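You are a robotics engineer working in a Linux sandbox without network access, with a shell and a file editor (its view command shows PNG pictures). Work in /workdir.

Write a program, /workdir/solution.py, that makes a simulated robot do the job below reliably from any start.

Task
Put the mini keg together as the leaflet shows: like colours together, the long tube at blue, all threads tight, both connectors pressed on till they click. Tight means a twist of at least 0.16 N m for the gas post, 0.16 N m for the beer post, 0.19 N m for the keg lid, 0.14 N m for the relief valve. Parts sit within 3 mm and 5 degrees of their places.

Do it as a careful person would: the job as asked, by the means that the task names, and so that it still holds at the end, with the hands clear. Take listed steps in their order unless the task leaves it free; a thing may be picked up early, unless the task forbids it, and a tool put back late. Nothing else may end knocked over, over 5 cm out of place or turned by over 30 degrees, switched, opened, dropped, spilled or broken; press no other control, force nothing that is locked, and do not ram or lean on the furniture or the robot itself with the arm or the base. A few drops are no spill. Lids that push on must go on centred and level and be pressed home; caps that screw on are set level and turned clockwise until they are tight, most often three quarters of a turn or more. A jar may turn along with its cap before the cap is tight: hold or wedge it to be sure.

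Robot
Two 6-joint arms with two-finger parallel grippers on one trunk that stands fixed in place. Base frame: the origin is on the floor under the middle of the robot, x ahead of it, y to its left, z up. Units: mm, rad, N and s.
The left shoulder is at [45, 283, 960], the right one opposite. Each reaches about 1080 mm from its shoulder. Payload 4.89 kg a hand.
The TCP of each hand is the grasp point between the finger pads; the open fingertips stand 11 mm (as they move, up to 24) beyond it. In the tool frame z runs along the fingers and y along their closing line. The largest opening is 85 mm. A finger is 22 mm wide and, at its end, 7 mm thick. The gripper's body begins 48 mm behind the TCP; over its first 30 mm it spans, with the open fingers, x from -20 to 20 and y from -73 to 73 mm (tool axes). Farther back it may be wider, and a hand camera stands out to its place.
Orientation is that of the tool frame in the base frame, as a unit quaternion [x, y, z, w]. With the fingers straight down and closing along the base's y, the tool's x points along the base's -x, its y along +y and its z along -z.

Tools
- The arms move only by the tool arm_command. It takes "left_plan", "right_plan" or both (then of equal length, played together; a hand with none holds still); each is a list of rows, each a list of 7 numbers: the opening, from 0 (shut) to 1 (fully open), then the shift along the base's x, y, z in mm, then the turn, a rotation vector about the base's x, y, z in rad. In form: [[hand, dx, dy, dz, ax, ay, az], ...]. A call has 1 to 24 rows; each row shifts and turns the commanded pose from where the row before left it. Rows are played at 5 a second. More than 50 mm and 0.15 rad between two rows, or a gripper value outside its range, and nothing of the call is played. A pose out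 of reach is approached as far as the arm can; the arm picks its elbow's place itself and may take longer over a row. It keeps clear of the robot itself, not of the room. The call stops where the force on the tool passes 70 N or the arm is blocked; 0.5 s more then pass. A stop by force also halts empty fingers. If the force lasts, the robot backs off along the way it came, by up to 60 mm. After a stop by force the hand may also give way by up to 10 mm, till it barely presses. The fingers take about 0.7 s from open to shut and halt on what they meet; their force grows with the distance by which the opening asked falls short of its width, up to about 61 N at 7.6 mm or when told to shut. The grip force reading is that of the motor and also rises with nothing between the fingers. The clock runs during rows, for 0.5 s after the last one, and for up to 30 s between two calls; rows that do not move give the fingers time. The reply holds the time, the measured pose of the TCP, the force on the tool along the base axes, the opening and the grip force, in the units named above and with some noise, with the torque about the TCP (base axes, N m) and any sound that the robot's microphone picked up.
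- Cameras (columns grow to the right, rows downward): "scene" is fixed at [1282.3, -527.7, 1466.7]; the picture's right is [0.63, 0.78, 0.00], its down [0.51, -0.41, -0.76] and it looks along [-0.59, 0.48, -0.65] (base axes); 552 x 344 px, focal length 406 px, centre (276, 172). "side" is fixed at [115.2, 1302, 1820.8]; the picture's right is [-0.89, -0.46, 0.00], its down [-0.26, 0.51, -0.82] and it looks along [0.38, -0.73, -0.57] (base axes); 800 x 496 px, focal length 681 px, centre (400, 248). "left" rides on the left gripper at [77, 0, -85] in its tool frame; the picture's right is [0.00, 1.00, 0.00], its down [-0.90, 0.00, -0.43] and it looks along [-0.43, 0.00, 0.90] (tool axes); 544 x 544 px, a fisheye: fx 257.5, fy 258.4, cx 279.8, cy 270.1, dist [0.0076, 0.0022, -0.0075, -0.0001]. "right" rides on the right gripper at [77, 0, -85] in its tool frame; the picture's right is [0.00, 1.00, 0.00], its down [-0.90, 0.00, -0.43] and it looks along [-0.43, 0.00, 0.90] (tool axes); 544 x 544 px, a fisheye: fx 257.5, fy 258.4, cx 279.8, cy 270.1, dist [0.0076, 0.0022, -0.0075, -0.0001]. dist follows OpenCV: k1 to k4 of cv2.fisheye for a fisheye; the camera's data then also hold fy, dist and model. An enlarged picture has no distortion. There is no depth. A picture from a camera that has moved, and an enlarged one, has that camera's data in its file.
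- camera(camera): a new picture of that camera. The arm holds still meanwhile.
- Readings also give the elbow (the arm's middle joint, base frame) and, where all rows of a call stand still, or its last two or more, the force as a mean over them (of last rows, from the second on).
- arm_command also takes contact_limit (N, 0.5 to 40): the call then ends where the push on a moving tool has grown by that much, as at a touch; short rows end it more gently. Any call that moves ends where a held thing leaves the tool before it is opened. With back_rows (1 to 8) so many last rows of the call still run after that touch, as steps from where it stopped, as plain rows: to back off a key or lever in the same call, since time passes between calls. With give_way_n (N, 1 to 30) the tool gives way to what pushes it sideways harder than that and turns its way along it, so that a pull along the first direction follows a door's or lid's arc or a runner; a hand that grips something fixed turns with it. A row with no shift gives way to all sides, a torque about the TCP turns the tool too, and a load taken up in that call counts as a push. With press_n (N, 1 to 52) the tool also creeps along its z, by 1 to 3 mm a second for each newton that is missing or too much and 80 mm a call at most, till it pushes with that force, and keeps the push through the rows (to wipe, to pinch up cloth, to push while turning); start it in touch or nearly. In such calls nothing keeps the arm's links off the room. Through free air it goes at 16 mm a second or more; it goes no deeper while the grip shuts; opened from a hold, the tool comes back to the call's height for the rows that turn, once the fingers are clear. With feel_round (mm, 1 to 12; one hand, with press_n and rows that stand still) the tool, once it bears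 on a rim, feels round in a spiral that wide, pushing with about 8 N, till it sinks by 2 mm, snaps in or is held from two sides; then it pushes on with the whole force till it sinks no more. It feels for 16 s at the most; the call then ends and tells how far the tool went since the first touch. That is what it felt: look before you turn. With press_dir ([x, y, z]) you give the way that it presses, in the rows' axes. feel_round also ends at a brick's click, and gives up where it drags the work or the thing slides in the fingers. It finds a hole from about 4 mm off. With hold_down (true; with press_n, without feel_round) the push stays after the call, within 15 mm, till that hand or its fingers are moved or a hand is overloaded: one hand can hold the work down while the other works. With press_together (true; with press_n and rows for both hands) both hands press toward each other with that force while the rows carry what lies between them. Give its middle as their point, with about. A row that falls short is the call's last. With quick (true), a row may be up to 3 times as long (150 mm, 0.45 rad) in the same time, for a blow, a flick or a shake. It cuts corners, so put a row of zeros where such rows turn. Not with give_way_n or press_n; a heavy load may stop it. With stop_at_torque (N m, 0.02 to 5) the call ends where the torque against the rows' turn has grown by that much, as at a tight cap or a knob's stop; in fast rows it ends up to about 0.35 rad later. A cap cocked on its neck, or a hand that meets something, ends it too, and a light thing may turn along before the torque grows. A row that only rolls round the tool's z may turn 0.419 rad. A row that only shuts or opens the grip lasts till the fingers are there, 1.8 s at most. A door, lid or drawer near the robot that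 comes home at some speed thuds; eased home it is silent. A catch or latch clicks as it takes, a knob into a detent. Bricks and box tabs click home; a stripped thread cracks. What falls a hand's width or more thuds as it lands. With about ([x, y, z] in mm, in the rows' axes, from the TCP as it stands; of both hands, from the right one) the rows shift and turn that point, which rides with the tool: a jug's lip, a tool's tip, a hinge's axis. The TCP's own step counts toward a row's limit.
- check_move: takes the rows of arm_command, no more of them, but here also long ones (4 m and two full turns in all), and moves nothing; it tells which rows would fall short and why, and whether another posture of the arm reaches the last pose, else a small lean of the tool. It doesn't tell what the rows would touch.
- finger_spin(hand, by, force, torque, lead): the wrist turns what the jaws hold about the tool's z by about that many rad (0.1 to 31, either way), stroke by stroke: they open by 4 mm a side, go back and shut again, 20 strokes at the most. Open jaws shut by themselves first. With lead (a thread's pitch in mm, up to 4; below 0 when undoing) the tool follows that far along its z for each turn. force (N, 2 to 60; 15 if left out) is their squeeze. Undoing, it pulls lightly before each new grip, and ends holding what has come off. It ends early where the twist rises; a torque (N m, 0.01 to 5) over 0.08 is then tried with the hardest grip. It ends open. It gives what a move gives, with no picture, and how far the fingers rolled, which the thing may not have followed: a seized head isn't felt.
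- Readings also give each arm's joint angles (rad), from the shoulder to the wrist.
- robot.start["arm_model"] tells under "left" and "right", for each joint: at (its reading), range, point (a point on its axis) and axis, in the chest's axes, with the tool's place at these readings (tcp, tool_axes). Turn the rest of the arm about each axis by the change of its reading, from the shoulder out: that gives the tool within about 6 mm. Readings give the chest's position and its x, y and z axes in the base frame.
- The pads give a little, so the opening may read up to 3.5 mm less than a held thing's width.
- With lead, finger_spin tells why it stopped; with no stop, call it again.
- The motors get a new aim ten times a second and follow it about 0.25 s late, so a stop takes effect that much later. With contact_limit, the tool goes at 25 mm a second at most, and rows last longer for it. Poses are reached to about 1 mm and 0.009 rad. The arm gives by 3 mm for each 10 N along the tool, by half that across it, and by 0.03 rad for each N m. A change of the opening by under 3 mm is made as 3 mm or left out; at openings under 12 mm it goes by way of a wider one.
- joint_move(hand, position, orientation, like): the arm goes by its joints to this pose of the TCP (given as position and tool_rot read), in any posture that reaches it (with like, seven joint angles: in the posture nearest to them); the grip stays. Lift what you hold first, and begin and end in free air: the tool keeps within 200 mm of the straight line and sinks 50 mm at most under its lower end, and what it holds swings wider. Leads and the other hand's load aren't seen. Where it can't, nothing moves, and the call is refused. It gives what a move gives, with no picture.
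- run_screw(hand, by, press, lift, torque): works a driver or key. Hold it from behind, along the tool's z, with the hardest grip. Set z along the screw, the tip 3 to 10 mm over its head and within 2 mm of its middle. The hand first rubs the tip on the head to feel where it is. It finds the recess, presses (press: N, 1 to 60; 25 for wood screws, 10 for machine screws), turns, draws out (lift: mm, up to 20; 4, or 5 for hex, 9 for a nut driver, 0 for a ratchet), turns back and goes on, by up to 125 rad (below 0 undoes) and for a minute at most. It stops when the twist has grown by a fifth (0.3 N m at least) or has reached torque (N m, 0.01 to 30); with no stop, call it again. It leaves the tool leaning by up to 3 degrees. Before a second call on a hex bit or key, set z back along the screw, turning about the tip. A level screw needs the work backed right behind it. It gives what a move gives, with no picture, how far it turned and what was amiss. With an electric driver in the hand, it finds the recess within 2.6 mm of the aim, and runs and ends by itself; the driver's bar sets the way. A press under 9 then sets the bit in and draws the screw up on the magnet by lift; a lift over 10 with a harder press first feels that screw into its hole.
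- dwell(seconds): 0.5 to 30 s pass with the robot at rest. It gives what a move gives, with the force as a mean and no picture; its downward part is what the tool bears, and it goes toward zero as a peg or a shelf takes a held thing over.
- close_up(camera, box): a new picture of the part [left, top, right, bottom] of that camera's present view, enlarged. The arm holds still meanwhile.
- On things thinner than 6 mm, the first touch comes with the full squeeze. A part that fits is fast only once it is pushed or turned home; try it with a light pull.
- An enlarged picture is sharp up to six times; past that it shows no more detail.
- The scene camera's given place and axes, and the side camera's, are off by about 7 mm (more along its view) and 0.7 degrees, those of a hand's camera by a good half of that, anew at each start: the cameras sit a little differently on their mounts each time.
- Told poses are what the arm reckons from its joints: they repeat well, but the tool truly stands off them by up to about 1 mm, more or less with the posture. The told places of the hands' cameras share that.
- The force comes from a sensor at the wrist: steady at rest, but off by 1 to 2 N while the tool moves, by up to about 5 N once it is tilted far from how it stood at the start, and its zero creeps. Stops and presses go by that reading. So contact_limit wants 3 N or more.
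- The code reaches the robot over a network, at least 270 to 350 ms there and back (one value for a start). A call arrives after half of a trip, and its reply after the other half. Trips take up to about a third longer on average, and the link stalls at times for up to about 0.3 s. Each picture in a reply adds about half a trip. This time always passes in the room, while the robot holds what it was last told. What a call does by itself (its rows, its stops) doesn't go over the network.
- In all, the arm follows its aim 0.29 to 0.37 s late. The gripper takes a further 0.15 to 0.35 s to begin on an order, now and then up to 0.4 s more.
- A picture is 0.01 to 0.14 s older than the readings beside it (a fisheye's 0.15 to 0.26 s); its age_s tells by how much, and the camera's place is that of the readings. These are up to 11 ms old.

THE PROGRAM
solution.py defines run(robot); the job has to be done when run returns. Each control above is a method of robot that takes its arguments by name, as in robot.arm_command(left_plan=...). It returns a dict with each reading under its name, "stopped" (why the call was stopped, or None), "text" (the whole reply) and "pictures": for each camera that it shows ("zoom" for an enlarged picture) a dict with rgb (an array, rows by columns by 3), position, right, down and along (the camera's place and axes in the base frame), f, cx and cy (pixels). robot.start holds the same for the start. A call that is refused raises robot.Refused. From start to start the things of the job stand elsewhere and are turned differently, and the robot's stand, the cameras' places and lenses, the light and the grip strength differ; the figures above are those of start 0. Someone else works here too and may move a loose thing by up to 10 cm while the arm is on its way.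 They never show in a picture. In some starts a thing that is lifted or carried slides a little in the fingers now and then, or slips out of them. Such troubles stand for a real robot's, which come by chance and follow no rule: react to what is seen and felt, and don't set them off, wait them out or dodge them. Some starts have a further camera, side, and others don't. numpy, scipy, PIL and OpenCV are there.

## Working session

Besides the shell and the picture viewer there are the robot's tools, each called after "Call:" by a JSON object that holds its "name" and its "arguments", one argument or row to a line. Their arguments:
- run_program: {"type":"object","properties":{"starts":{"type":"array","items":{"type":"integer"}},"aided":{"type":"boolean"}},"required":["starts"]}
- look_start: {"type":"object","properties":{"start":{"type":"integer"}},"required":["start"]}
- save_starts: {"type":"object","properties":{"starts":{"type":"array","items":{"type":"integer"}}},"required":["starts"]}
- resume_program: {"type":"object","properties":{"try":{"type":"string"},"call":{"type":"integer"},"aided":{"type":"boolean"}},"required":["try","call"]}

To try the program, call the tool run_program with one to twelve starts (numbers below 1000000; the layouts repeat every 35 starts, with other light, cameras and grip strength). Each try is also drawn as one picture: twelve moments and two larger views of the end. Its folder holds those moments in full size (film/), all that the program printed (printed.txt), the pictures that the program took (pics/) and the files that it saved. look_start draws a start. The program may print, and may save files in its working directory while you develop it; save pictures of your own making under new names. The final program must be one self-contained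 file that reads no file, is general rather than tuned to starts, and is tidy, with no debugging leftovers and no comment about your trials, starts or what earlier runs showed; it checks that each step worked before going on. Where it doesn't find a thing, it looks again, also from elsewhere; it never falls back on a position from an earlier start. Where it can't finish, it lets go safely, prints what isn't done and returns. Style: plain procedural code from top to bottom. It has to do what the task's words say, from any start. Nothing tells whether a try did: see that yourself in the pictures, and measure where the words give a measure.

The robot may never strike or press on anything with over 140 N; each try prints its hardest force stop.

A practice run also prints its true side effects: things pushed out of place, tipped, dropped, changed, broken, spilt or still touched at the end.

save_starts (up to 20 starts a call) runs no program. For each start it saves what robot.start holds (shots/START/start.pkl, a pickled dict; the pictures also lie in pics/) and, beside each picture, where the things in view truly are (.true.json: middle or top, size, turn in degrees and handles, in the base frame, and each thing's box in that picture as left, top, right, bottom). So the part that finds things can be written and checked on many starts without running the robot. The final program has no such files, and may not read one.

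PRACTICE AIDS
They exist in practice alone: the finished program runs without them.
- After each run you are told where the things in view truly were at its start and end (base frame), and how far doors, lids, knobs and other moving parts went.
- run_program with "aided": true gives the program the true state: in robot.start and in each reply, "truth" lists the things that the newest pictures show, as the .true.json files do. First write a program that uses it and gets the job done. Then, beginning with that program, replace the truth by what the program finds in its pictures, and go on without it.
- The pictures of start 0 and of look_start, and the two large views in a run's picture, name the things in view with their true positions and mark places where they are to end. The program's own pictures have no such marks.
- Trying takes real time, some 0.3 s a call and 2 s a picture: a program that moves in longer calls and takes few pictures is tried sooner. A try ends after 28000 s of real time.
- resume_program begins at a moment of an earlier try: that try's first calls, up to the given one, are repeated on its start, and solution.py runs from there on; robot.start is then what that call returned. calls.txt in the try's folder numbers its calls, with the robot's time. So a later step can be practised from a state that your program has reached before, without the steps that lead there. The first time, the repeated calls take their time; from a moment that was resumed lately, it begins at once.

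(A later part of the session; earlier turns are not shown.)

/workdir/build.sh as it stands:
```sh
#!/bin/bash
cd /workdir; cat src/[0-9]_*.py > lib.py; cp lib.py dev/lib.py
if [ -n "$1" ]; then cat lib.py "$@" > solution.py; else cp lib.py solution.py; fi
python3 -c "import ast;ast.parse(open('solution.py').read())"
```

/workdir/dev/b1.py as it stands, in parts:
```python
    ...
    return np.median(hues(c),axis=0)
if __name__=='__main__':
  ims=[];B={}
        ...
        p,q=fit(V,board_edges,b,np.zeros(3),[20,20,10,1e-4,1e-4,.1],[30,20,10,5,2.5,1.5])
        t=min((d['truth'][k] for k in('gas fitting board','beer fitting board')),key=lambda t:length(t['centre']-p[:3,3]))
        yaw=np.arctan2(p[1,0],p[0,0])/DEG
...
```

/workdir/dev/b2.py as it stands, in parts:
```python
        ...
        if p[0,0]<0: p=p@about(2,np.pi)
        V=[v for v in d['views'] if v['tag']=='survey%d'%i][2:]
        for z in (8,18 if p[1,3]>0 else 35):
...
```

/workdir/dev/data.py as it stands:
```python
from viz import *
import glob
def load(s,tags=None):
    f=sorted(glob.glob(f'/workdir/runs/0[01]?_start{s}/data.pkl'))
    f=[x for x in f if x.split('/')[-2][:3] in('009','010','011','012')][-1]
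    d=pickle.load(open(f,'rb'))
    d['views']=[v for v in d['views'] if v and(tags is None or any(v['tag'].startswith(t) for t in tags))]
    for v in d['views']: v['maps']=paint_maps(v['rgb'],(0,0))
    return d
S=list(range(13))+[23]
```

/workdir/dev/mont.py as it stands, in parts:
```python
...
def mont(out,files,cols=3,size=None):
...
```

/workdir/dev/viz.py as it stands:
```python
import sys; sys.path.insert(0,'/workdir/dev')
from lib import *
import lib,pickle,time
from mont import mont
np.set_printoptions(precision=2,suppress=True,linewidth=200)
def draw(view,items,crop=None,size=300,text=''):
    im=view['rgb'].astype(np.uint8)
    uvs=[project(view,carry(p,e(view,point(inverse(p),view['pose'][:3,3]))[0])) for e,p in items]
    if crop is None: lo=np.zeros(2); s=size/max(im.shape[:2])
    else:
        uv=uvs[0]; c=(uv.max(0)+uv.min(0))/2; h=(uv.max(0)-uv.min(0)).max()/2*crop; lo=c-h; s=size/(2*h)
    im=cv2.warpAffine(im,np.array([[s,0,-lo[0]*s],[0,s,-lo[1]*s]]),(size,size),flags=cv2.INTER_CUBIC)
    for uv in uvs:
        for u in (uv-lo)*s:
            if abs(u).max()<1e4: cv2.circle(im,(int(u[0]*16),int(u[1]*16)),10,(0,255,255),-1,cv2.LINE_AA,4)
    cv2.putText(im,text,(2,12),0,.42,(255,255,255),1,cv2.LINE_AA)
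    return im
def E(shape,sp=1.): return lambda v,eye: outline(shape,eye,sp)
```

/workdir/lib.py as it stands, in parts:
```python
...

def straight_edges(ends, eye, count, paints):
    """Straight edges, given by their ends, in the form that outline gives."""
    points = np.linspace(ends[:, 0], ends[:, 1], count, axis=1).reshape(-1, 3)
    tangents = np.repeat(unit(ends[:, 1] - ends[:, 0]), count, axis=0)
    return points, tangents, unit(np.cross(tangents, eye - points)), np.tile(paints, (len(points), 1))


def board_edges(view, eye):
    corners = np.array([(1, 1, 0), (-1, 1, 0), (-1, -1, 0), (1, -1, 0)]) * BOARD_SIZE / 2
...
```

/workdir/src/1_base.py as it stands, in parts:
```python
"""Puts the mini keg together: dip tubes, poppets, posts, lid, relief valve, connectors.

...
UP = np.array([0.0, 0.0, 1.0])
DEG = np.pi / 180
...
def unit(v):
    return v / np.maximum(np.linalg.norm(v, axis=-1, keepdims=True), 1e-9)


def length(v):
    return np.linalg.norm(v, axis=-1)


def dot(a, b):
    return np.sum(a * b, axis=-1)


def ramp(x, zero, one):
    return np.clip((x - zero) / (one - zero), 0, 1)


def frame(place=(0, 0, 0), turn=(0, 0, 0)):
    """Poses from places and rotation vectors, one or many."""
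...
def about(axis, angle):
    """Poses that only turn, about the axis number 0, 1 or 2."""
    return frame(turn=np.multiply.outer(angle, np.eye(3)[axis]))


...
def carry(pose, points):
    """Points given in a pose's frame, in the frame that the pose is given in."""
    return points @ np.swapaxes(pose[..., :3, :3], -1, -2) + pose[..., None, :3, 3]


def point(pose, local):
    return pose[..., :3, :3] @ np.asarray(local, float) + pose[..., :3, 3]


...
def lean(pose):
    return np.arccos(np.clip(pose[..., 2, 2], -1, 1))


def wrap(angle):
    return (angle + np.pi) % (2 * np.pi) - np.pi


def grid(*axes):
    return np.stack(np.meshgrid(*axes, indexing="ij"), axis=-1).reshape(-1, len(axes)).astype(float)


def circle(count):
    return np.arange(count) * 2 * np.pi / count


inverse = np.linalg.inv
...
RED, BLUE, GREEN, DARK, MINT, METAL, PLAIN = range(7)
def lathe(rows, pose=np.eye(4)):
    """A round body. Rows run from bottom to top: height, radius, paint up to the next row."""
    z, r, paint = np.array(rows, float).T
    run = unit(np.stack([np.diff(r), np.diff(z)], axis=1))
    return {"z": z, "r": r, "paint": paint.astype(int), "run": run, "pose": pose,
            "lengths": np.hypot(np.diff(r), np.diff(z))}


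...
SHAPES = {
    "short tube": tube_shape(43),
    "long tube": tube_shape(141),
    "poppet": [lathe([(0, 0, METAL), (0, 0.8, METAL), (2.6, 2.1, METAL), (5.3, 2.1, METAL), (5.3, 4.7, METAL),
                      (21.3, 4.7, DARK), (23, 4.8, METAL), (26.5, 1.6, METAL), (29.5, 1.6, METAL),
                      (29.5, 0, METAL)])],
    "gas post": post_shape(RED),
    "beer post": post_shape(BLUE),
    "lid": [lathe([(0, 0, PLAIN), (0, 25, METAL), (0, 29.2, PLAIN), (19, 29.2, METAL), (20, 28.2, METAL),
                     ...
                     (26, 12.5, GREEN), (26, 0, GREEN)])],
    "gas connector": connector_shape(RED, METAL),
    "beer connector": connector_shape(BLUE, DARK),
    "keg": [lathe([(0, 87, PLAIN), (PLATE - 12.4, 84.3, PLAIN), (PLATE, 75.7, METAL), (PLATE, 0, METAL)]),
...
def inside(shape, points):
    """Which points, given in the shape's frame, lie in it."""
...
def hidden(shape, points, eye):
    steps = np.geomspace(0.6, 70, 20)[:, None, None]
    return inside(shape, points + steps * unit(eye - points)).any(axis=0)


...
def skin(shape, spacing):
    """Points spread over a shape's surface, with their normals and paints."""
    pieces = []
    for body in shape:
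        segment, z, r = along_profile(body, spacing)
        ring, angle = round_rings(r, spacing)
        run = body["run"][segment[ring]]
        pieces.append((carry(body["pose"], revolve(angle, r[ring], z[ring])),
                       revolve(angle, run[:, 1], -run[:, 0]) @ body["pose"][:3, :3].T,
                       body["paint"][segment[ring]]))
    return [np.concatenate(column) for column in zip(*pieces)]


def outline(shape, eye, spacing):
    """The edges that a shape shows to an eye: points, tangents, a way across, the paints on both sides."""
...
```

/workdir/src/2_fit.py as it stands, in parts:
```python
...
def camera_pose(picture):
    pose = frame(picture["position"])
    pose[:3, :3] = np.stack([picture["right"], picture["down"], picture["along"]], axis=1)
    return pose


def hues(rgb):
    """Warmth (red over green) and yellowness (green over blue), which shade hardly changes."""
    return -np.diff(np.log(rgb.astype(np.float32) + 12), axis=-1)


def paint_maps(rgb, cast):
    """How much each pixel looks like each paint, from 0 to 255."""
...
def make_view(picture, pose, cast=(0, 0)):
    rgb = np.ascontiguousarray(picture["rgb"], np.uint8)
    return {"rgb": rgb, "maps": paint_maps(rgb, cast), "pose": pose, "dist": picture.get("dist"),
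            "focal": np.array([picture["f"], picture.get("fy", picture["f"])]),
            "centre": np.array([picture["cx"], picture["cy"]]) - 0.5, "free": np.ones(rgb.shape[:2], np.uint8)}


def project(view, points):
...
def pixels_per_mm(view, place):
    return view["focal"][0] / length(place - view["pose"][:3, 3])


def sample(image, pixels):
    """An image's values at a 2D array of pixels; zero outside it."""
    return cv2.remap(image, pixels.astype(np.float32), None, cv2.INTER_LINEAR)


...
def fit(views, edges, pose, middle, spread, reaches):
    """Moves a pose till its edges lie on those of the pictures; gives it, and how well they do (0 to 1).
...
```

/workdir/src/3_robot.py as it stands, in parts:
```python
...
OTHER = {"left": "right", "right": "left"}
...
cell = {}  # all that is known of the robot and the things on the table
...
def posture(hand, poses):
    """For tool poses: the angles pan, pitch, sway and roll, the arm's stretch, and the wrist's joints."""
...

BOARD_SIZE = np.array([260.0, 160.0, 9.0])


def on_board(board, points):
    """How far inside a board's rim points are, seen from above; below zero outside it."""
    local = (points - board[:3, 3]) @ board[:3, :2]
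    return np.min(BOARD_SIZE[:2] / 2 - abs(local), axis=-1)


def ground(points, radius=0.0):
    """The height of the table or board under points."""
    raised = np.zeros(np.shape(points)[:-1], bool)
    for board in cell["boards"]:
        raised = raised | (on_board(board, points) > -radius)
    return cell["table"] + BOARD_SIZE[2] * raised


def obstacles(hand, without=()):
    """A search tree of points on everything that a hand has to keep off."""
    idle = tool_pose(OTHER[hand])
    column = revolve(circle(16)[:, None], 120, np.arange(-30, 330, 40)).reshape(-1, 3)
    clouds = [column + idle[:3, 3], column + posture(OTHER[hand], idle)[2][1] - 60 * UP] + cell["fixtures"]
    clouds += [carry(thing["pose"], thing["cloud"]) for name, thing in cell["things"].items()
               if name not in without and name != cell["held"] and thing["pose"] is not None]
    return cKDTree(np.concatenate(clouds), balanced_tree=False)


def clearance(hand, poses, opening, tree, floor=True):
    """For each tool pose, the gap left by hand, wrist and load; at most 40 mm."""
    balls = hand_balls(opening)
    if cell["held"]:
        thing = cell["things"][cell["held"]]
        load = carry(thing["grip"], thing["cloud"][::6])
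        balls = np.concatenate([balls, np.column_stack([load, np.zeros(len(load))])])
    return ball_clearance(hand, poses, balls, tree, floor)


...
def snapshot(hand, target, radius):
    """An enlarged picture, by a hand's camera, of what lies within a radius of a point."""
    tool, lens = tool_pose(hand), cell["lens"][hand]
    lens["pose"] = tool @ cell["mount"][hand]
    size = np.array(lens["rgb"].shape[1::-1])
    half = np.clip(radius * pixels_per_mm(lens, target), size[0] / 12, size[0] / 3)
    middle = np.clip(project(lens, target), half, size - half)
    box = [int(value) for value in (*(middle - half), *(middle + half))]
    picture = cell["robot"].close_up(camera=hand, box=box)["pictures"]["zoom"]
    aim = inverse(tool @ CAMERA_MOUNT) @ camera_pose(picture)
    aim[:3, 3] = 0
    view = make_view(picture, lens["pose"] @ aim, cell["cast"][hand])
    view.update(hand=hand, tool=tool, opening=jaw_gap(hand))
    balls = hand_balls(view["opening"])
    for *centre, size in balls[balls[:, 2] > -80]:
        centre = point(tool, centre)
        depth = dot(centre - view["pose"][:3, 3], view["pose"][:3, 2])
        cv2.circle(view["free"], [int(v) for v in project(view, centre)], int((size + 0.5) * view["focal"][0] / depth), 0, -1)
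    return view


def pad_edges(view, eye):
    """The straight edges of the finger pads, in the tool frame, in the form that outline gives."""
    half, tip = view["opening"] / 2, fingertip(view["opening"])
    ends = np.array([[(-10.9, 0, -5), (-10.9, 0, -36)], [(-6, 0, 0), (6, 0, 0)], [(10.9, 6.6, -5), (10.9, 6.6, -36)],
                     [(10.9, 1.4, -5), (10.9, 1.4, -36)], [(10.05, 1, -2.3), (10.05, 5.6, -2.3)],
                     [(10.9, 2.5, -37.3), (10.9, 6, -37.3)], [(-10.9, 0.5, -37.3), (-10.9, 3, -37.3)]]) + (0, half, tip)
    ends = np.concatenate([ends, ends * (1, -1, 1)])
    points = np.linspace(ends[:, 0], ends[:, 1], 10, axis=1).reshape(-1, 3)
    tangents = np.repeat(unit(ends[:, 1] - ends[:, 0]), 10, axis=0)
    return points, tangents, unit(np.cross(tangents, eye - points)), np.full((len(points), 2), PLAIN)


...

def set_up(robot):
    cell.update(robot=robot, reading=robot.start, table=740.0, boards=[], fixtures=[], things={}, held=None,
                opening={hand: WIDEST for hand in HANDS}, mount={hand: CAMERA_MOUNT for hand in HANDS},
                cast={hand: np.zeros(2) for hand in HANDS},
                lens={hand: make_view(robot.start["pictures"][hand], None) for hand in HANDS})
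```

View /workdir/pics/m.png

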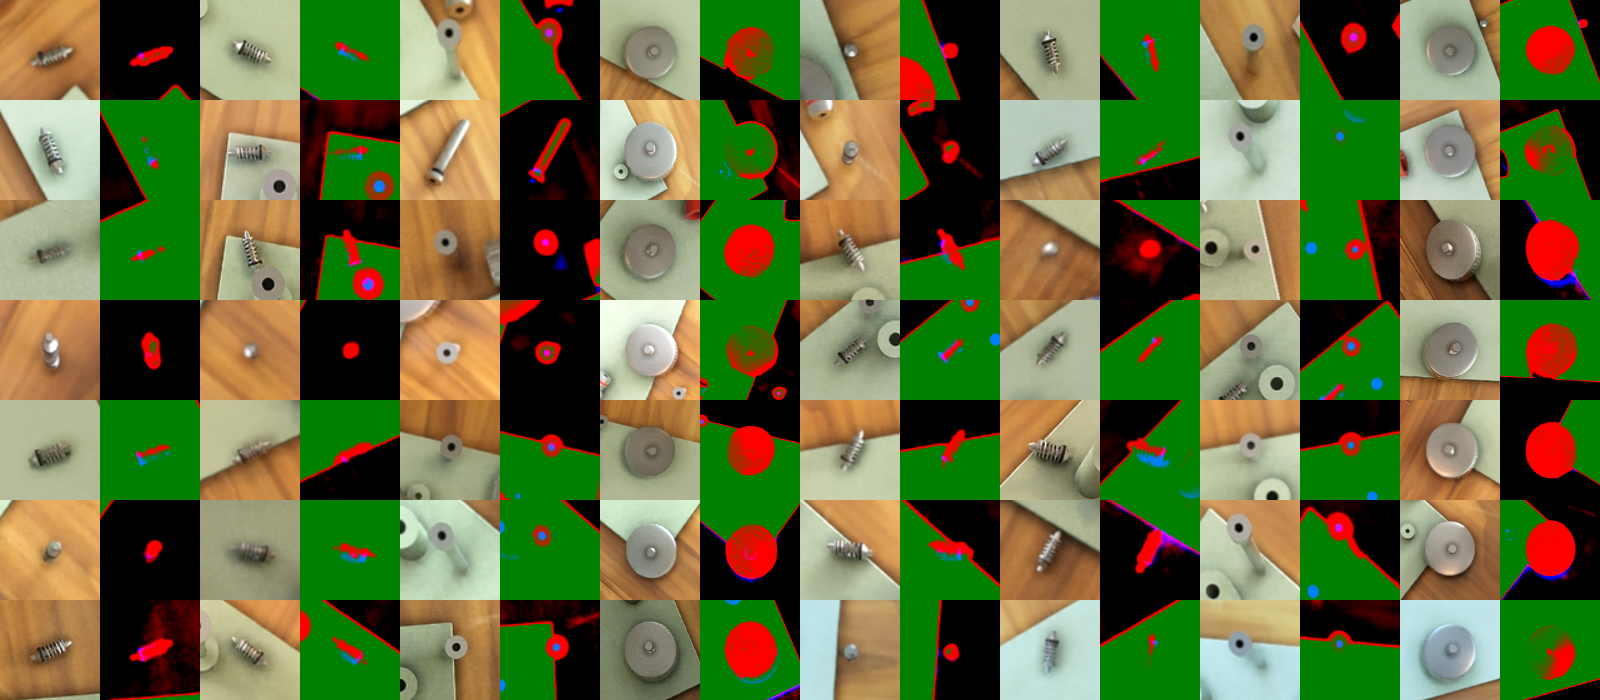

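```bash
cd /workdir; python3 - <<'E'
p='src/3_robot.py'; s=open(p).read()
s=s.replace('cell["table"]','TABLE').replace(' table=740.0,','')
s=s.replace('''BOARD_SIZE = np.array([260.0, 160.0, 9.0])
''','''TABLE = 740.0
BOARD_SIZE = np.array([260.0, 160.0, 9.0])
''')
s=s.replace('''def on_board(board, points):
    """How far inside a board's rim points are, seen from above; below zero outside it."""
    local = (points - board[:3, 3]) @ board[:3, :2]
    return np.min(BOARD_SIZE[:2] / 2 - abs(local), axis=-1)
''','''def depth_in(oblong, size, points):
    """How far inside an oblong's rim points are, seen from above; below zero outside it."""
    local = (points - oblong[:3, 3]) @ oblong[:3, :2]
    return np.min(size[:2] / 2 - abs(local), axis=-1)
''').replace('on_board(board, points) >','depth_in(board, BOARD_SIZE, points) >')
s=s.replace('''    ends = np.concatenate([ends, ends * (1, -1, 1)])
    points = np.linspace(ends[:, 0], ends[:, 1], 10, axis=1).reshape(-1, 3)
    tangents = np.repeat(unit(ends[:, 1] - ends[:, 0]), 10, axis=0)
    return points, tangents, unit(np.cross(tangents, eye - points)), np.full((len(points), 2), PLAIN)
''','''    return straight_edges(np.concatenate([ends, ends * (1, -1, 1)]), eye, 10, (PLAIN, PLAIN))
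''')
open(p,'w').write(s)
open('src/1_base.py','a').write('''

def straight_edges(ends, eye, count, paints):
    """Straight edges, given by their ends, in the form that outline gives."""
    points = np.linspace(ends[:, 0], ends[:, 1], count, axis=1).reshape(-1, 3)
    tangents = np.repeat(unit(ends[:, 1] - ends[:, 0]), count, axis=0)
    return points, tangents, unit(np.cross(tangents, eye - points)), np.tile(paints, (len(points), 1))
''')
p='src/1_base.py'; s=open(p).read()
s=s.replace('''                       body["paint"][segment[ring]]))
    return [np.concatenate(column) for column in zip(*pieces)]
''','''                       body["paint"][segment[ring]]))
    points, normals, paints = (np.concatenate(column) for column in zip(*pieces))
    bare = ~inside(shape, points + 0.5 * normals)
    return points[bare], normals[bare], paints[bare]
''')
open(p,'w').write(s)
E
cat > src/4_find.py <<'E'


# ---------------------------------------------------------------- finding the boards and the leaflet

LEAFLET_SIZE = np.array([195.0, 420.0, 265.0])
PLAN_STEP = 6


def floor_plan(xs, ys, height):
    return grid(xs, ys, [height]).reshape(len(xs), len(ys), 3)


def table_map(views):
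    """A plan of the table's top, and how far any picture shows each spot as wood, and as pale."""
    plan = floor_plan(np.arange(0, 1400, PLAN_STEP), np.arange(-1200, 1200, PLAN_STEP), TABLE + BOARD_SIZE[2])
    wood, pale = np.zeros((2,) + plan.shape[:2], np.float32)
    for view in views:
        colours = sample(cv2.GaussianBlur(view["rgb"], (0, 0), 0.8), project(view, plan))
        warm, yellow = np.moveaxis(hues(colours) - np.float32(view["cast"]), -1, 0)
        wood = np.maximum(wood, ramp(warm, 0.1, 0.17) * ramp(yellow, 0.18, 0.28) * (colours[..., 0] > 70))
        pale = np.maximum(pale, ramp(warm, 0.09, 0.04) * ramp(yellow - warm, 0.02, 0.1) * (colours[..., 1] > 110))
    return plan, wood, pale


def find_oblongs(plan, within, around, size):
    """Poses of oblongs that have one look within them and another round them, best first."""
    cells = floor_plan(*[np.arange(-48, 49) * PLAN_STEP] * 2, 0)
    turns = circle(72)[:36]
    scores = []
    for turn in turns:
        depth = depth_in(about(2, turn), size, cells)
        inner, outer = depth > 0, (depth < -5) & (depth > -40)
        scores.append(cv2.filter2D(np.float32(within), -1, inner / inner.sum())
                      * cv2.filter2D(np.float32(around), -1, outer / outer.sum()))
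    scores = np.array(scores)
    while scores.max() > 0.35:
        turn, row, column = np.unravel_index(scores.argmax(), scores.shape)
        yield frame(plan[row, column], turns[turn] * UP)
        scores[:, length(plan - plan[row, column]) < 300] = 0


def guess_boards(views):
    """Rough poses of the two boards, or of fewer."""
    plan, wood, pale = table_map(views)
    boards = list(itertools.islice(find_oblongs(plan, pale * (1 - wood), wood, BOARD_SIZE), 5))
    return [board for board in boards if length(board[:3, 3] - boards[0][:3, 3]) < 900][:2]


def work_frame():
    """The pose midway between the boards, with x pointing away from the robot."""
    first, second = (board[:3, 3] for board in cell["boards"])
    ahead = np.cross(first - second, UP)
    ahead *= np.sign(dot(ahead, first))
    return frame((first + second) / 2, np.arctan2(ahead[1], ahead[0]) * UP)


def facing_away(pose):
    return pose @ about(2, np.pi * (dot(pose[:3, 0], work_frame()[:3, 0]) < 0))


def board_edges(view, eye):
    corners = np.array([(1, 1, 0), (-1, 1, 0), (-1, -1, 0), (1, -1, 0)]) * BOARD_SIZE / 2
    return straight_edges(np.stack([corners, np.roll(corners, -1, axis=0)], axis=1), eye, 40, (MINT, PLAIN))


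def colour_cast(views, board):
    """How a camera shifts the hues, by the look of a board."""
    spots = carry(board, grid(np.arange(-100, 101, 5), np.arange(-50, 51, 5), [0]))
    colours = np.concatenate([sample(view["rgb"], project(view, spots)[None])[0] for view in views])
    colours = colours[(colours.min(axis=1) > 60) & (colours.max(axis=1) < 250)]
    return np.median(hues(colours), axis=0) - (-0.08, 0.16) if len(colours) > 20 else np.zeros(2)


def boss_clouds(board):
    """Points on a board's two holders; the tall one is on the side away from the keg."""
    outward = np.sign(dot(board[:3, 1], board[:3, 3] - work_frame()[:3, 3]))
    bosses = [lathe([(0, radius, MINT), (height, radius, MINT), (height, 0, MINT)], frame((90, side, 0)))
              for side, radius, height in ((40 * outward, 11.5, 18), (-40 * outward, 8.5, 8))]
    return carry(board, skin(bosses, 2)[0])


def leaflet_cloud(views):
    """Points on the leaflet, which leans back behind the keg; on a broad wall there if it is not made out."""
    plan, wood, pale = table_map(views)
    local = carry(inverse(work_frame()), plan)
    behind = (local[..., 0] > 120) & (length(local) < 650) & (ground(plan, 10) == TABLE)
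    stand = next(find_oblongs(plan, (1 - wood) * behind, np.maximum(wood, ~behind), LEAFLET_SIZE), None)
    half = 400 if stand is None else LEAFLET_SIZE[1] / 2 + 10
    stand = work_frame() @ frame((300, 0, 0)) if stand is None else facing_away(stand)
    panel = grid([-LEAFLET_SIZE[0] / 2], np.arange(-half, half + 1, 8), np.arange(-8, LEAFLET_SIZE[2], 8))
    return carry(stand, panel + np.outer(panel[:, 2], (0.5, 0, 0)))


# ---------------------------------------------------------------- finding the parts

def stances(kind):
    """The ways in which a thing may rest: rows of its lean, its roll and the paint that gives it away."""
    paint = RED if kind.startswith("gas") else BLUE
    if kind.endswith("connector"):
        return [(0, 0, paint), (180, 0, paint)] + [(tilt, roll, paint) for tilt in (85, 105) for roll in (-20, 200, 90)]
    if kind.endswith("post"):
        return [(tilt, 0, paint) for tilt in (0, 90, 110)]
    if kind.endswith("tube"):
        return [(0, 0, DARK), (87, 0, METAL), (180, 0, METAL)]
    return {"poppet": [(0, 0, METAL), (90, 0, METAL), (60, 0, METAL), (180, 0, METAL)], "keg": [(0, 0, RED), (0, 0, BLUE)],
            "lid": [(0, 0, METAL)], "valve": [(0, 0, GREEN), (90, 0, GREEN), (180, 0, GREEN)]}[kind]


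def paint_marks(shape):
    """Some points of each paint on a shape, with normals and paints."""
    points, normals, paints = skin(shape, 1.5)
    paints = np.minimum(paints, METAL)
    shuffled = np.random.default_rng(0).permutation(len(paints))
    chosen = np.concatenate([shuffled[paints[shuffled] == paint][:120 if paint == METAL else 50] for paint in set(paints)])
    return points[chosen], normals[chosen], paints[chosen]


def search_maps(view, name):
    """Paint maps in which all that is not table or board counts as metal, and known things are blanked."""
    maps = view["maps"] / np.float32(255)
    light = cv2.GaussianBlur(view["rgb"][..., 1].astype(np.float32), (0, 0), 0.8) + 12
    board = np.zeros(light.shape, np.uint8)
    for pose in cell["boards"]:
        blot(board, view, carry(pose, grid(np.linspace(-128, 128, 65), np.linspace(-78, 78, 40), (0, -7))), 3, 1)
    window = int(70 * view["focal"][0] / (view["pose"][2, 3] - TABLE))
    bare = ndimage.grey_closing(light * board, window) + 1
    maps[METAL] = np.where(board, np.maximum((1 - maps[MINT]) * (light < 255), ramp(light / bare, 0.9, 0.75)), maps.sum(axis=0).clip(0, 1))
    unknown = view["free"].copy()
    for cloud in known_clouds([name]):
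        blot(unknown, view, cloud, 2 if len(cloud) < 1500 else 6, 0)
    return maps * unknown


def guesses(view, maps, name, near, radius):
    """Poses in which a thing's paints fall on the right colours of one picture, with scores."""
    thing = cell["things"][name]
    points, normals, paints = paint_marks(thing["shape"])
    eye, scale = view["pose"][:3, 3], pixels_per_mm(view, near)
    size = length(points.std(axis=0))
    keen = np.stack([cv2.GaussianBlur(layer, (0, 0), 0.06 * size * scale)
                     - cv2.blur(layer, (int(4 * size * scale),) * 2) for layer in maps[:METAL + 1]])
    found = []
    for tilt, roll, key in stances(thing["kind"]):
        anchor, extent = points[paints == key].mean(axis=0), length(points[paints == key].std(axis=0))
        turns = circle(1 if tilt % 180 == 0 and len(thing["shape"]) == 1 else 36)
        poses = about(2, turns) @ about(1, tilt * DEG) @ about(2, roll * DEG) @ frame(-anchor)
        height = -carry(poses[0], thing["cloud"])[:, 2].min()
        blobs = ndimage.uniform_filter(ndimage.uniform_filter(keen[key], extent * scale), extent * scale)
        rows, columns = np.nonzero((blobs == ndimage.maximum_filter(blobs, 1.5 * extent * scale)) & (blobs > 0.05))
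        for peak in np.argsort(-blobs[rows, columns])[:10]:
            ray = view["pose"][:3, :3] @ np.append(((columns[peak], rows[peak]) - view["centre"]) / view["focal"], 1)
            spot = eye + ray * (TABLE + 5 + height - eye[2]) / ray[2]
            spot = eye + ray * (ground(spot) + height - eye[2]) / ray[2]
            if length((spot - near)[:2]) > radius:
                continue
            shifts = grid(*[np.linspace(-0.3, 0.3, 5) * extent] * 2, [0])
            trials = frame(spot + shifts)[:, None] @ poses
            facing = np.maximum(normals @ np.swapaxes(poses[:, :3, :3], 1, 2) @ unit(-ray), 0)
            pixels = np.clip(project(view, carry(trials, points)) + 0.5, 0, np.array(keen.shape[:0:-1]) - 1).astype(int)
            scores = (keen[paints, pixels[..., 1], pixels[..., 0]] * facing).sum(axis=-1) / facing.sum(axis=-1)
            for _ in range(min(len(turns), 2)):
                shift, turn = np.unravel_index(scores.argmax(), scores.shape)
                found.append((scores[shift, turn], trials[shift, turn]))
                scores[:, abs(wrap(turns - turns[turn])) < 1.2] = -1
    return found


def paint_match(views, maps, shape, pose):
    """How well a shape's paints agree with pictures, from 0 to 1."""
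    points, normals, paints = paint_marks(shape)
    values, weights = [], []
    for view, layers in zip(views, maps):
        eye = point(inverse(pose), view["pose"][:3, 3])
        pixels = project(view, carry(pose, points))[None]
        values.append(np.choose(paints, [sample(layer, pixels)[0] for layer in layers]))
        weights.append(np.maximum(dot(normals, unit(eye - points)), 0) * ~hidden(shape, points, eye) * sample(view["free"], pixels)[0])
    return np.sum(np.multiply(values, weights)) / (np.sum(weights) + 1e-6)


def shape_edges(shape, spacing):
    return lambda view, eye: outline(shape, eye, spacing)


def settle(views, name, pose, reaches):
    """Fits a resting thing to pictures, from a pose near its true one."""
    thing = cell["things"][name]
    middle = thing["cloud"].mean(axis=0)
    stands = abs(pose[2, 2]) > 0.999 and name != "lid"
    spread = (6, 6, 1, 0.003, 0.003, 0.2) if stands else (5, 5, 5, 0.2, 0.2, 0.4)
    spacing = max(1.0, 0.06 * length(thing["cloud"].std(axis=0)[:2]))
    return fit(views, shape_edges(thing["shape"], spacing), pose, middle, np.array(spread), reaches)


def search(views, name, near, radius):
    """The poses near a point at which pictures may show a thing, with scores, best first."""
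    thing = cell["things"][name]
    maps = [search_maps(view, name) for view in views]
    found = []
    for view, layers in zip(views, maps):
        for _, pose in sorted(guesses(view, layers, name, near, radius), key=lambda guess: -guess[0])[:8]:
            pose, match = settle(views, name, pose, (8, 4, 2) if name in ("keg", "lid") else (4, 2))
            gap = np.min(carry(pose, thing["cloud"])[:, 2] - ground(carry(pose, thing["cloud"]), -2))
            found.append((match * paint_match(views, maps, thing["shape"], pose) * ramp(abs(gap), 12, 4), pose))
    return sorted(found, key=lambda candidate: -candidate[0])
E
python3 - <<'E'
p='src/3_robot.py'; s=open(p).read()
s=s.replace('''def obstacles(hand, without=()):''','''def known_clouds(without):
    """Points on all that is known to stand on the table, but for some things."""
    return cell["fixtures"] + [carry(thing["pose"], thing["cloud"]) for name, thing in cell["things"].items()
                               if name not in without and thing["pose"] is not None]


def obstacles(hand, without=()):''')
a=s.index('    clouds = [column + idle'); b=s.index('def clearance')
s=s[:a]+'''    clouds = [column + idle[:3, 3], column + posture(OTHER[hand], idle)[2][1] - 60 * UP]
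    return cKDTree(np.concatenate(clouds + known_clouds(without)), balanced_tree=False)


'''+s[b:]
a=s.index('    for *centre, size in balls'); b=s.index('def pad_edges')
s=s[:a]+'''    balls = balls[balls[:, 2] > -80]
    blot(view["free"], view, carry(tool, balls[:, :3]), balls[:, 3] + 0.5, 0)
    return view


'''+s[b:]
s=s.replace('''def set_up(robot):
    cell.update(robot=robot, reading=robot.start, boards=[], fixtures=[], things={}, held=None,''','''def describe(kind):
    return {"kind": kind, "shape": SHAPES[kind], "cloud": skin(SHAPES[kind], 4 if kind == "keg" else 2)[0], "pose": None}


def set_up(robot):
    things = {kind: describe(kind) for kind in SHAPES if kind != "poppet"}
    things.update({"gas poppet": describe("poppet"), "beer poppet": describe("poppet")})
    cell.update(robot=robot, reading=robot.start, boards=[], fixtures=[], things=things, held=None,''')
open(p,'w').write(s)
p='src/2_fit.py'; s=open(p).read()
s=s.replace('''"pose": pose, "dist"''','''"cast": cast, "pose": pose, "dist"''')
s=s.replace('''def sample(image, pixels):''','''def blot(image, view, centres, radii, value):
    """Paints balls into an image as a camera without distortion sees them."""
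    depths = (centres - view["pose"][:3, 3]) @ view["pose"][:3, 2]
    discs = np.column_stack([project(view, centres), radii * view["focal"][0] / np.maximum(depths, 1)])
    for column, row, radius in np.rint(discs[(depths > 20) & (abs(discs).max(axis=1) < 2000)]).astype(int).tolist():
        cv2.circle(image, (column, row), radius, value, -1)


def sample(image, pixels):''')
open(p,'w').write(s)
E
./build.sh
cd dev; cat > f1.py <<'E'
from data import *
import types
def prepare(s):
    d=load(s); set_up(types.SimpleNamespace(start=d['start'])); T=d['truth']
    SV=[make_view(p,camera_pose(p)) for p in d['start']['pictures'].values()]
    cell['boards']=list(d['boards']); G=[]
    for i in(0,1):
        V=[v for v in d['views'] if v['tag']=='survey%d'%i]; c=colour_cast(V,cell['boards'][i]); G.append(V)
        for v in d['views']:
            if v['hand']==V[0]['hand']: v.update(cast=c,maps=paint_maps(v['rgb'],c))
        cell['boards'][i]=facing_away(fit(V,board_edges,cell['boards'][i],np.zeros(3),np.array([20,20,1e-3,1e-5,1e-5,.1]),[30,20,10,5,2.5,1.5])[0])
    cell['fixtures']=[boss_clouds(b) for b in cell['boards']]+[leaflet_cloud(SV+G[0]+G[1])]
    gas=int(np.argmin([length(b[:3,3]-T['gas fitting board']['centre']) for b in cell['boards']]))
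    ps=sorted([T['poppet0'],T['poppet1']],key=lambda t:length(cell['boards'][gas][:3,3]-t['centre'])); T['gas poppet'],T['beer poppet']=ps
    return d,G,gas
def centre(n,p):
    sh=cell['things'][n]['shape']; return point(p,(0,9.5*('conn' in n),154/2 if n=='keg' else sh[0]['z'].max()/2))
def report(n,F,t):
    if not F: return 'NONE'
    e=lambda p:(length(centre(n,p)-t['centre']),abs(lean(p)/DEG-t['tilt']))
    a,b=e(F[0][1]); az=np.arctan2(F[0][1][1,2],F[0][1][0,2])/DEG
    far=[q for q,p in F if e(p)[0]>20]; flip=[q for q,p in F if e(p)[0]<=20 and dot(p[:3,2],F[0][1][:3,2])<.7]
    return '%.2f (%.2f|%.2f) e%.1f t%.0f az%.0f%s'%(F[0][0],max(far+[0]),max(flip+[0]),a,b,az if 30<t['tilt']<150 else 0,' BAD' if a>5 or b>12 else '')
ORDER=['keg','long tube','lid','gas connector','beer connector','gas post','beer post','valve','short tube','gas poppet','beer poppet']
def one(s):
    t0=time.time(); d,G,gas=prepare(s); T=d['truth']; L=T['mini keg leaflet']; out=[]
    lc=carry(inverse(frame(L['centre'],[0,0,(L['yaw']+90)*DEG])),cell['fixtures'][2]); lc=lc[lc[:,2]<lc[:,2].min()+1]
    out.append(f'{s} leaflet {lc[0][:2]} {lc[-1][:2]}')
    for n in ORDER:
        i=gas if n.startswith('gas') or n in('lid','short tube') else 1-gas; t1=time.time()
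        F=search([v for v in d['views'] if v['tag']=='mid'],n,work_frame()[:3,3]+130*UP,300) if n=='keg' else search(G[i],n,cell['boards'][i][:3,3],300)
        F2=search([v for v in d['views'] if T.get(v['tag']) is T[n]],n,np.array(T[n]['centre']),100)
        out.append(f'{s} {n}: {report(n,F,T[n])} || {report(n,F2,T[n])} {time.time()-t1:.0f}s')
        if F2: cell['things'][n]['pose']=F2[0][1]
    return out
if __name__=='__main__':
    import multiprocessing as mp; cv2.setNumThreads(1)
    for o in mp.Pool(2).imap(one,[int(a) for a in sys.argv[1:]] or S): print('\n'.join(o),flush=True)
E
time OMP_NUM_THREADS=1 OPENBLAS_NUM_THREADS=1 python3 f1.py 0 2
```

```text
0 leaflet [-106.48 -219.56] [-106.48  220.44]
0 keg: 0.24 (0.05|0.00) e2.8 t0 az0 || 0.27 (0.09|0.00) e1.9 t0 az0 4s
0 long tube: 0.15 (0.10|0.00) e2.8 t0 az0 || 0.21 (0.10|0.00) e1.1 t0 az0 3s
0 lid: 0.17 (0.09|0.00) e4.2 t4 az0 || 0.16 (0.00|0.00) e2.5 t2 az0 3s
0 gas connector: 0.26 (0.08|0.05) e3.5 t3 az-48 || 0.24 (0.03|0.03) e2.1 t1 az-48 4s
0 beer connector: 0.39 (0.08|0.08) e2.9 t0 az-73 || 0.32 (0.00|0.03) e2.7 t1 az-72 5s
0 gas post: 0.24 (0.00|0.07) e4.6 t0 az-112 || 0.35 (0.00|0.09) e2.4 t0 az-112 2s
0 beer post: 0.38 (0.00|0.14) e1.5 t0 az24 || 0.38 (0.00|0.14) e2.4 t0 az24 2s
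0 valve: 0.30 (0.00|0.10) e2.6 t0 az0 || 0.28 (0.00|0.05) e2.3 t0 az0 1s
0 short tube: 0.17 (0.12|0.07) e2.5 t0 az0 || 0.26 (0.05|0.04) e1.6 t0 az0 2s
0 gas poppet: 0.14 (0.05|0.12) e4.4 t7 az-105 || 0.25 (0.10|0.10) e1.7 t1 az-111 2s
0 beer poppet: 0.28 (0.08|0.15) e2.6 t0 az5 || 0.30 (0.10|0.14) e3.2 t0 az5 3s
2 leaflet [-123.24 -192.75] [-69.62 243.97]
2 keg: 0.30 (0.06|0.00) e0.9 t0 az0 || 0.34 (0.11|0.00) e0.6 t0 az0 5s
2 long tube: 0.07 (0.07|0.00) e235.7 t180 az0 BAD || 0.24 (0.03|0.02) e1.1 t0 az0 3s
2 lid: 0.21 (0.07|0.00) e2.6 t1 az0 || 0.15 (0.03|0.00) e2.4 t2 az0 3s
2 gas connector: 0.09 (0.07|0.09) e5.1 t14 az89 BAD || 0.08 (0.03|0.03) e2.8 t1 az95 5s
2 beer connector: 0.31 (0.07|0.08) e11.0 t2 az-1 BAD || 0.25 (0.00|0.04) e7.7 t0 az-0 BAD 5s
2 gas post: 0.31 (0.00|0.10) e2.1 t0 az-178 || 0.36 (0.00|0.12) e1.6 t0 az-178 2s
2 beer post: 0.39 (0.00|0.15) e2.5 t0 az60 || 0.40 (0.00|0.15) e1.7 t0 az60 3s
2 valve: 0.42 (0.00|0.21) e2.8 t0 az0 || 0.32 (0.00|0.10) e2.3 t0 az0 2s
2 short tube: 0.19 (0.08|0.12) e1.0 t8 az-149 || 0.09 (0.07|0.07) e5.6 t2 az-149 BAD 3s
2 gas poppet: 0.15 (0.05|0.13) e3.4 t3 az-93 || 0.26 (0.15|0.10) e1.7 t2 az-98 3s
2 beer poppet: 0.08 (0.08|0.00) e353.6 t11 az77 BAD || 0.15 (0.04|0.10) e1.5 t10 az-167 2s
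real	0m38.330s
user	1m8.170s
sys	0m0.645s
```

```bash
cd /workdir/dev; rm -f ../pics/m.png; cat > f2.py <<'E'
from f1 import *
ims=[]
for a in sys.argv[1:]:
    s,ns=a.split(':'); s=int(s); d,G,gas=prepare(s); T=d['truth']
    for n in ORDER:
        if ns!='all' and n not in ns.split(','): continue
        V=[v for v in d['views'] if T.get(v['tag']) is T[n]]
        F=search(V,n,np.array(T[n]['centre']),100); p=F[0][1]; p,q=settle(V,n,p,(2,1,.6))
        print(s,n,round(F[0][0],2),round(q,2),centre(n,p)-T[n]['centre'],round(lean(p)/DEG),T[n]['tilt'])
        if ns!='all': ims+=[draw(v,[(E(cell['things'][n]['shape']),p)],1.5,260,f'{s} {n}') for v in V[:2]]
mont('../pics/m.png',ims,6)
E
export OMP_NUM_THREADS=1 OPENBLAS_NUM_THREADS=1; python3 f2.py 0:all "2:gas connector,beer connector,short tube,beer poppet,lid,gas poppet"
```

```text
0 keg 0.27 0.32 [-0.52 -1.82 -0.49] 0 0
0 long tube 0.21 0.29 [-0.7  -0.07 -0.87] 0 0
0 lid 0.16 0.21 [ 0.42 -1.21 -2.16] 2 0
0 gas connector 0.24 0.24 [ 0.45 -1.62 -0.48] 94 94
0 beer connector 0.32 0.4 [-0.62 -0.12 -1.45] 114 114
0 gas post 0.35 0.4 [ 0.28 -1.84 -1.48] 90 90
0 beer post 0.38 0.44 [-1.34 -0.87 -1.71] 90 90
0 valve 0.28 0.4 [-0.38 -0.04 -2.08] 180 180
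0 short tube 0.26 0.32 [ 0.53 -1.43 -0.82] 0 0
0 gas poppet 0.25 0.36 [-0.08 -1.49 -0.59] 89 90
0 beer poppet 0.3 0.39 [-0.98 -0.29 -2.48] 90 90
2 lid 0.15 0.22 [ 0.11  0.33 -2.03] 2 0
2 gas connector 0.08 0.23 [-1.26  0.84 -2.32] 94 95
2 beer connector 0.25 0.28 [1.11 5.86 6.45] 96 96
2 short tube 0.09 0.22 [-3.07 -0.66 -4.55] 88 87
2 gas poppet 0.26 0.37 [ 0.16  0.32 -0.69] 90 90
2 beer poppet 0.15 0.28 [ 0.29  0.58 -1.05] 90 90
```

View /workdir/pics/m.png

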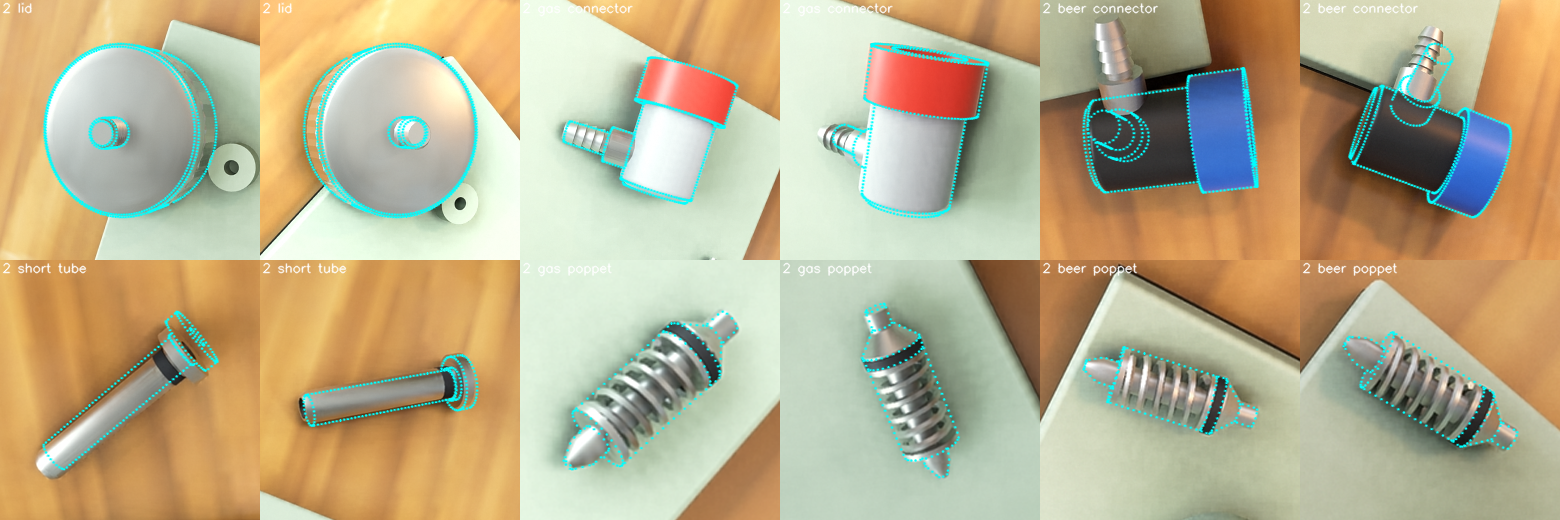

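```bash
cd /workdir/dev; rm -f ../pics/m.png; cat > f3.py <<'E'
from f1 import *
d,G,gas=prepare(2); T=d['truth']; n='short tube'; ims=[]
V=[v for v in d['views'] if T.get(v['tag']) is T[n]]
p=frame(T[n]['centre'])@about(2,-149*DEG)@about(1,87*DEG)@frame((0,0,-21.5))
sh=[lathe([(0,0,PLAIN),(0,3.8,METAL),(40,3.8,METAL),(40,7,METAL),(43,7,METAL),(43,0,METAL)])]
p,q=fit(V,E(sh),p,np.array([0,0,21.]),np.array([3,3,.1,.1,.1,.1]),(3,2,1,.6)); print(q,centre(n,p))
def side(v,p,z0,z1):
    e=point(inverse(p),v['pose'][:3,3]); u=unit(np.cross(UP,e)); g=grid(np.arange(-10,10,1/16),np.arange(z0,z1,1/16)); print(np.degrees(np.arcsin(unit(e-[0,0,z1-5])[2])))
    im=cv2.remap(v['rgb'],project(v,carry(p,g[:,:1]*u+g[:,1:]*UP)).reshape(320,-1,2).astype(np.float32),None,cv2.INTER_CUBIC)
    for z in range(z0,z1): cv2.line(im,((z-z0)*16,0),((z-z0)*16,20 if z%5==0 else 8),(0,0,255)); z%5 or cv2.putText(im,str(z),((z-z0)*16,32),0,.4,(0,0,255))
    return im
ims+=[side(v,p,-3,46) for v in V]
n='long tube'; V=[v for v in d['views'] if T.get(v['tag']) is T[n]]; p=search(V,n,np.array(T[n]['centre']),100)[0][1]
ims+=[side(v,p,105,154) for v in V]
mont('../pics/m.png',ims,2)
E
python3 f3.py
```

```text
0.30324022851140053 [800.46 215.77 744.06]
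9.479364908598386
-25.75734492322035
67.9540135152468
58.720836043126255
```

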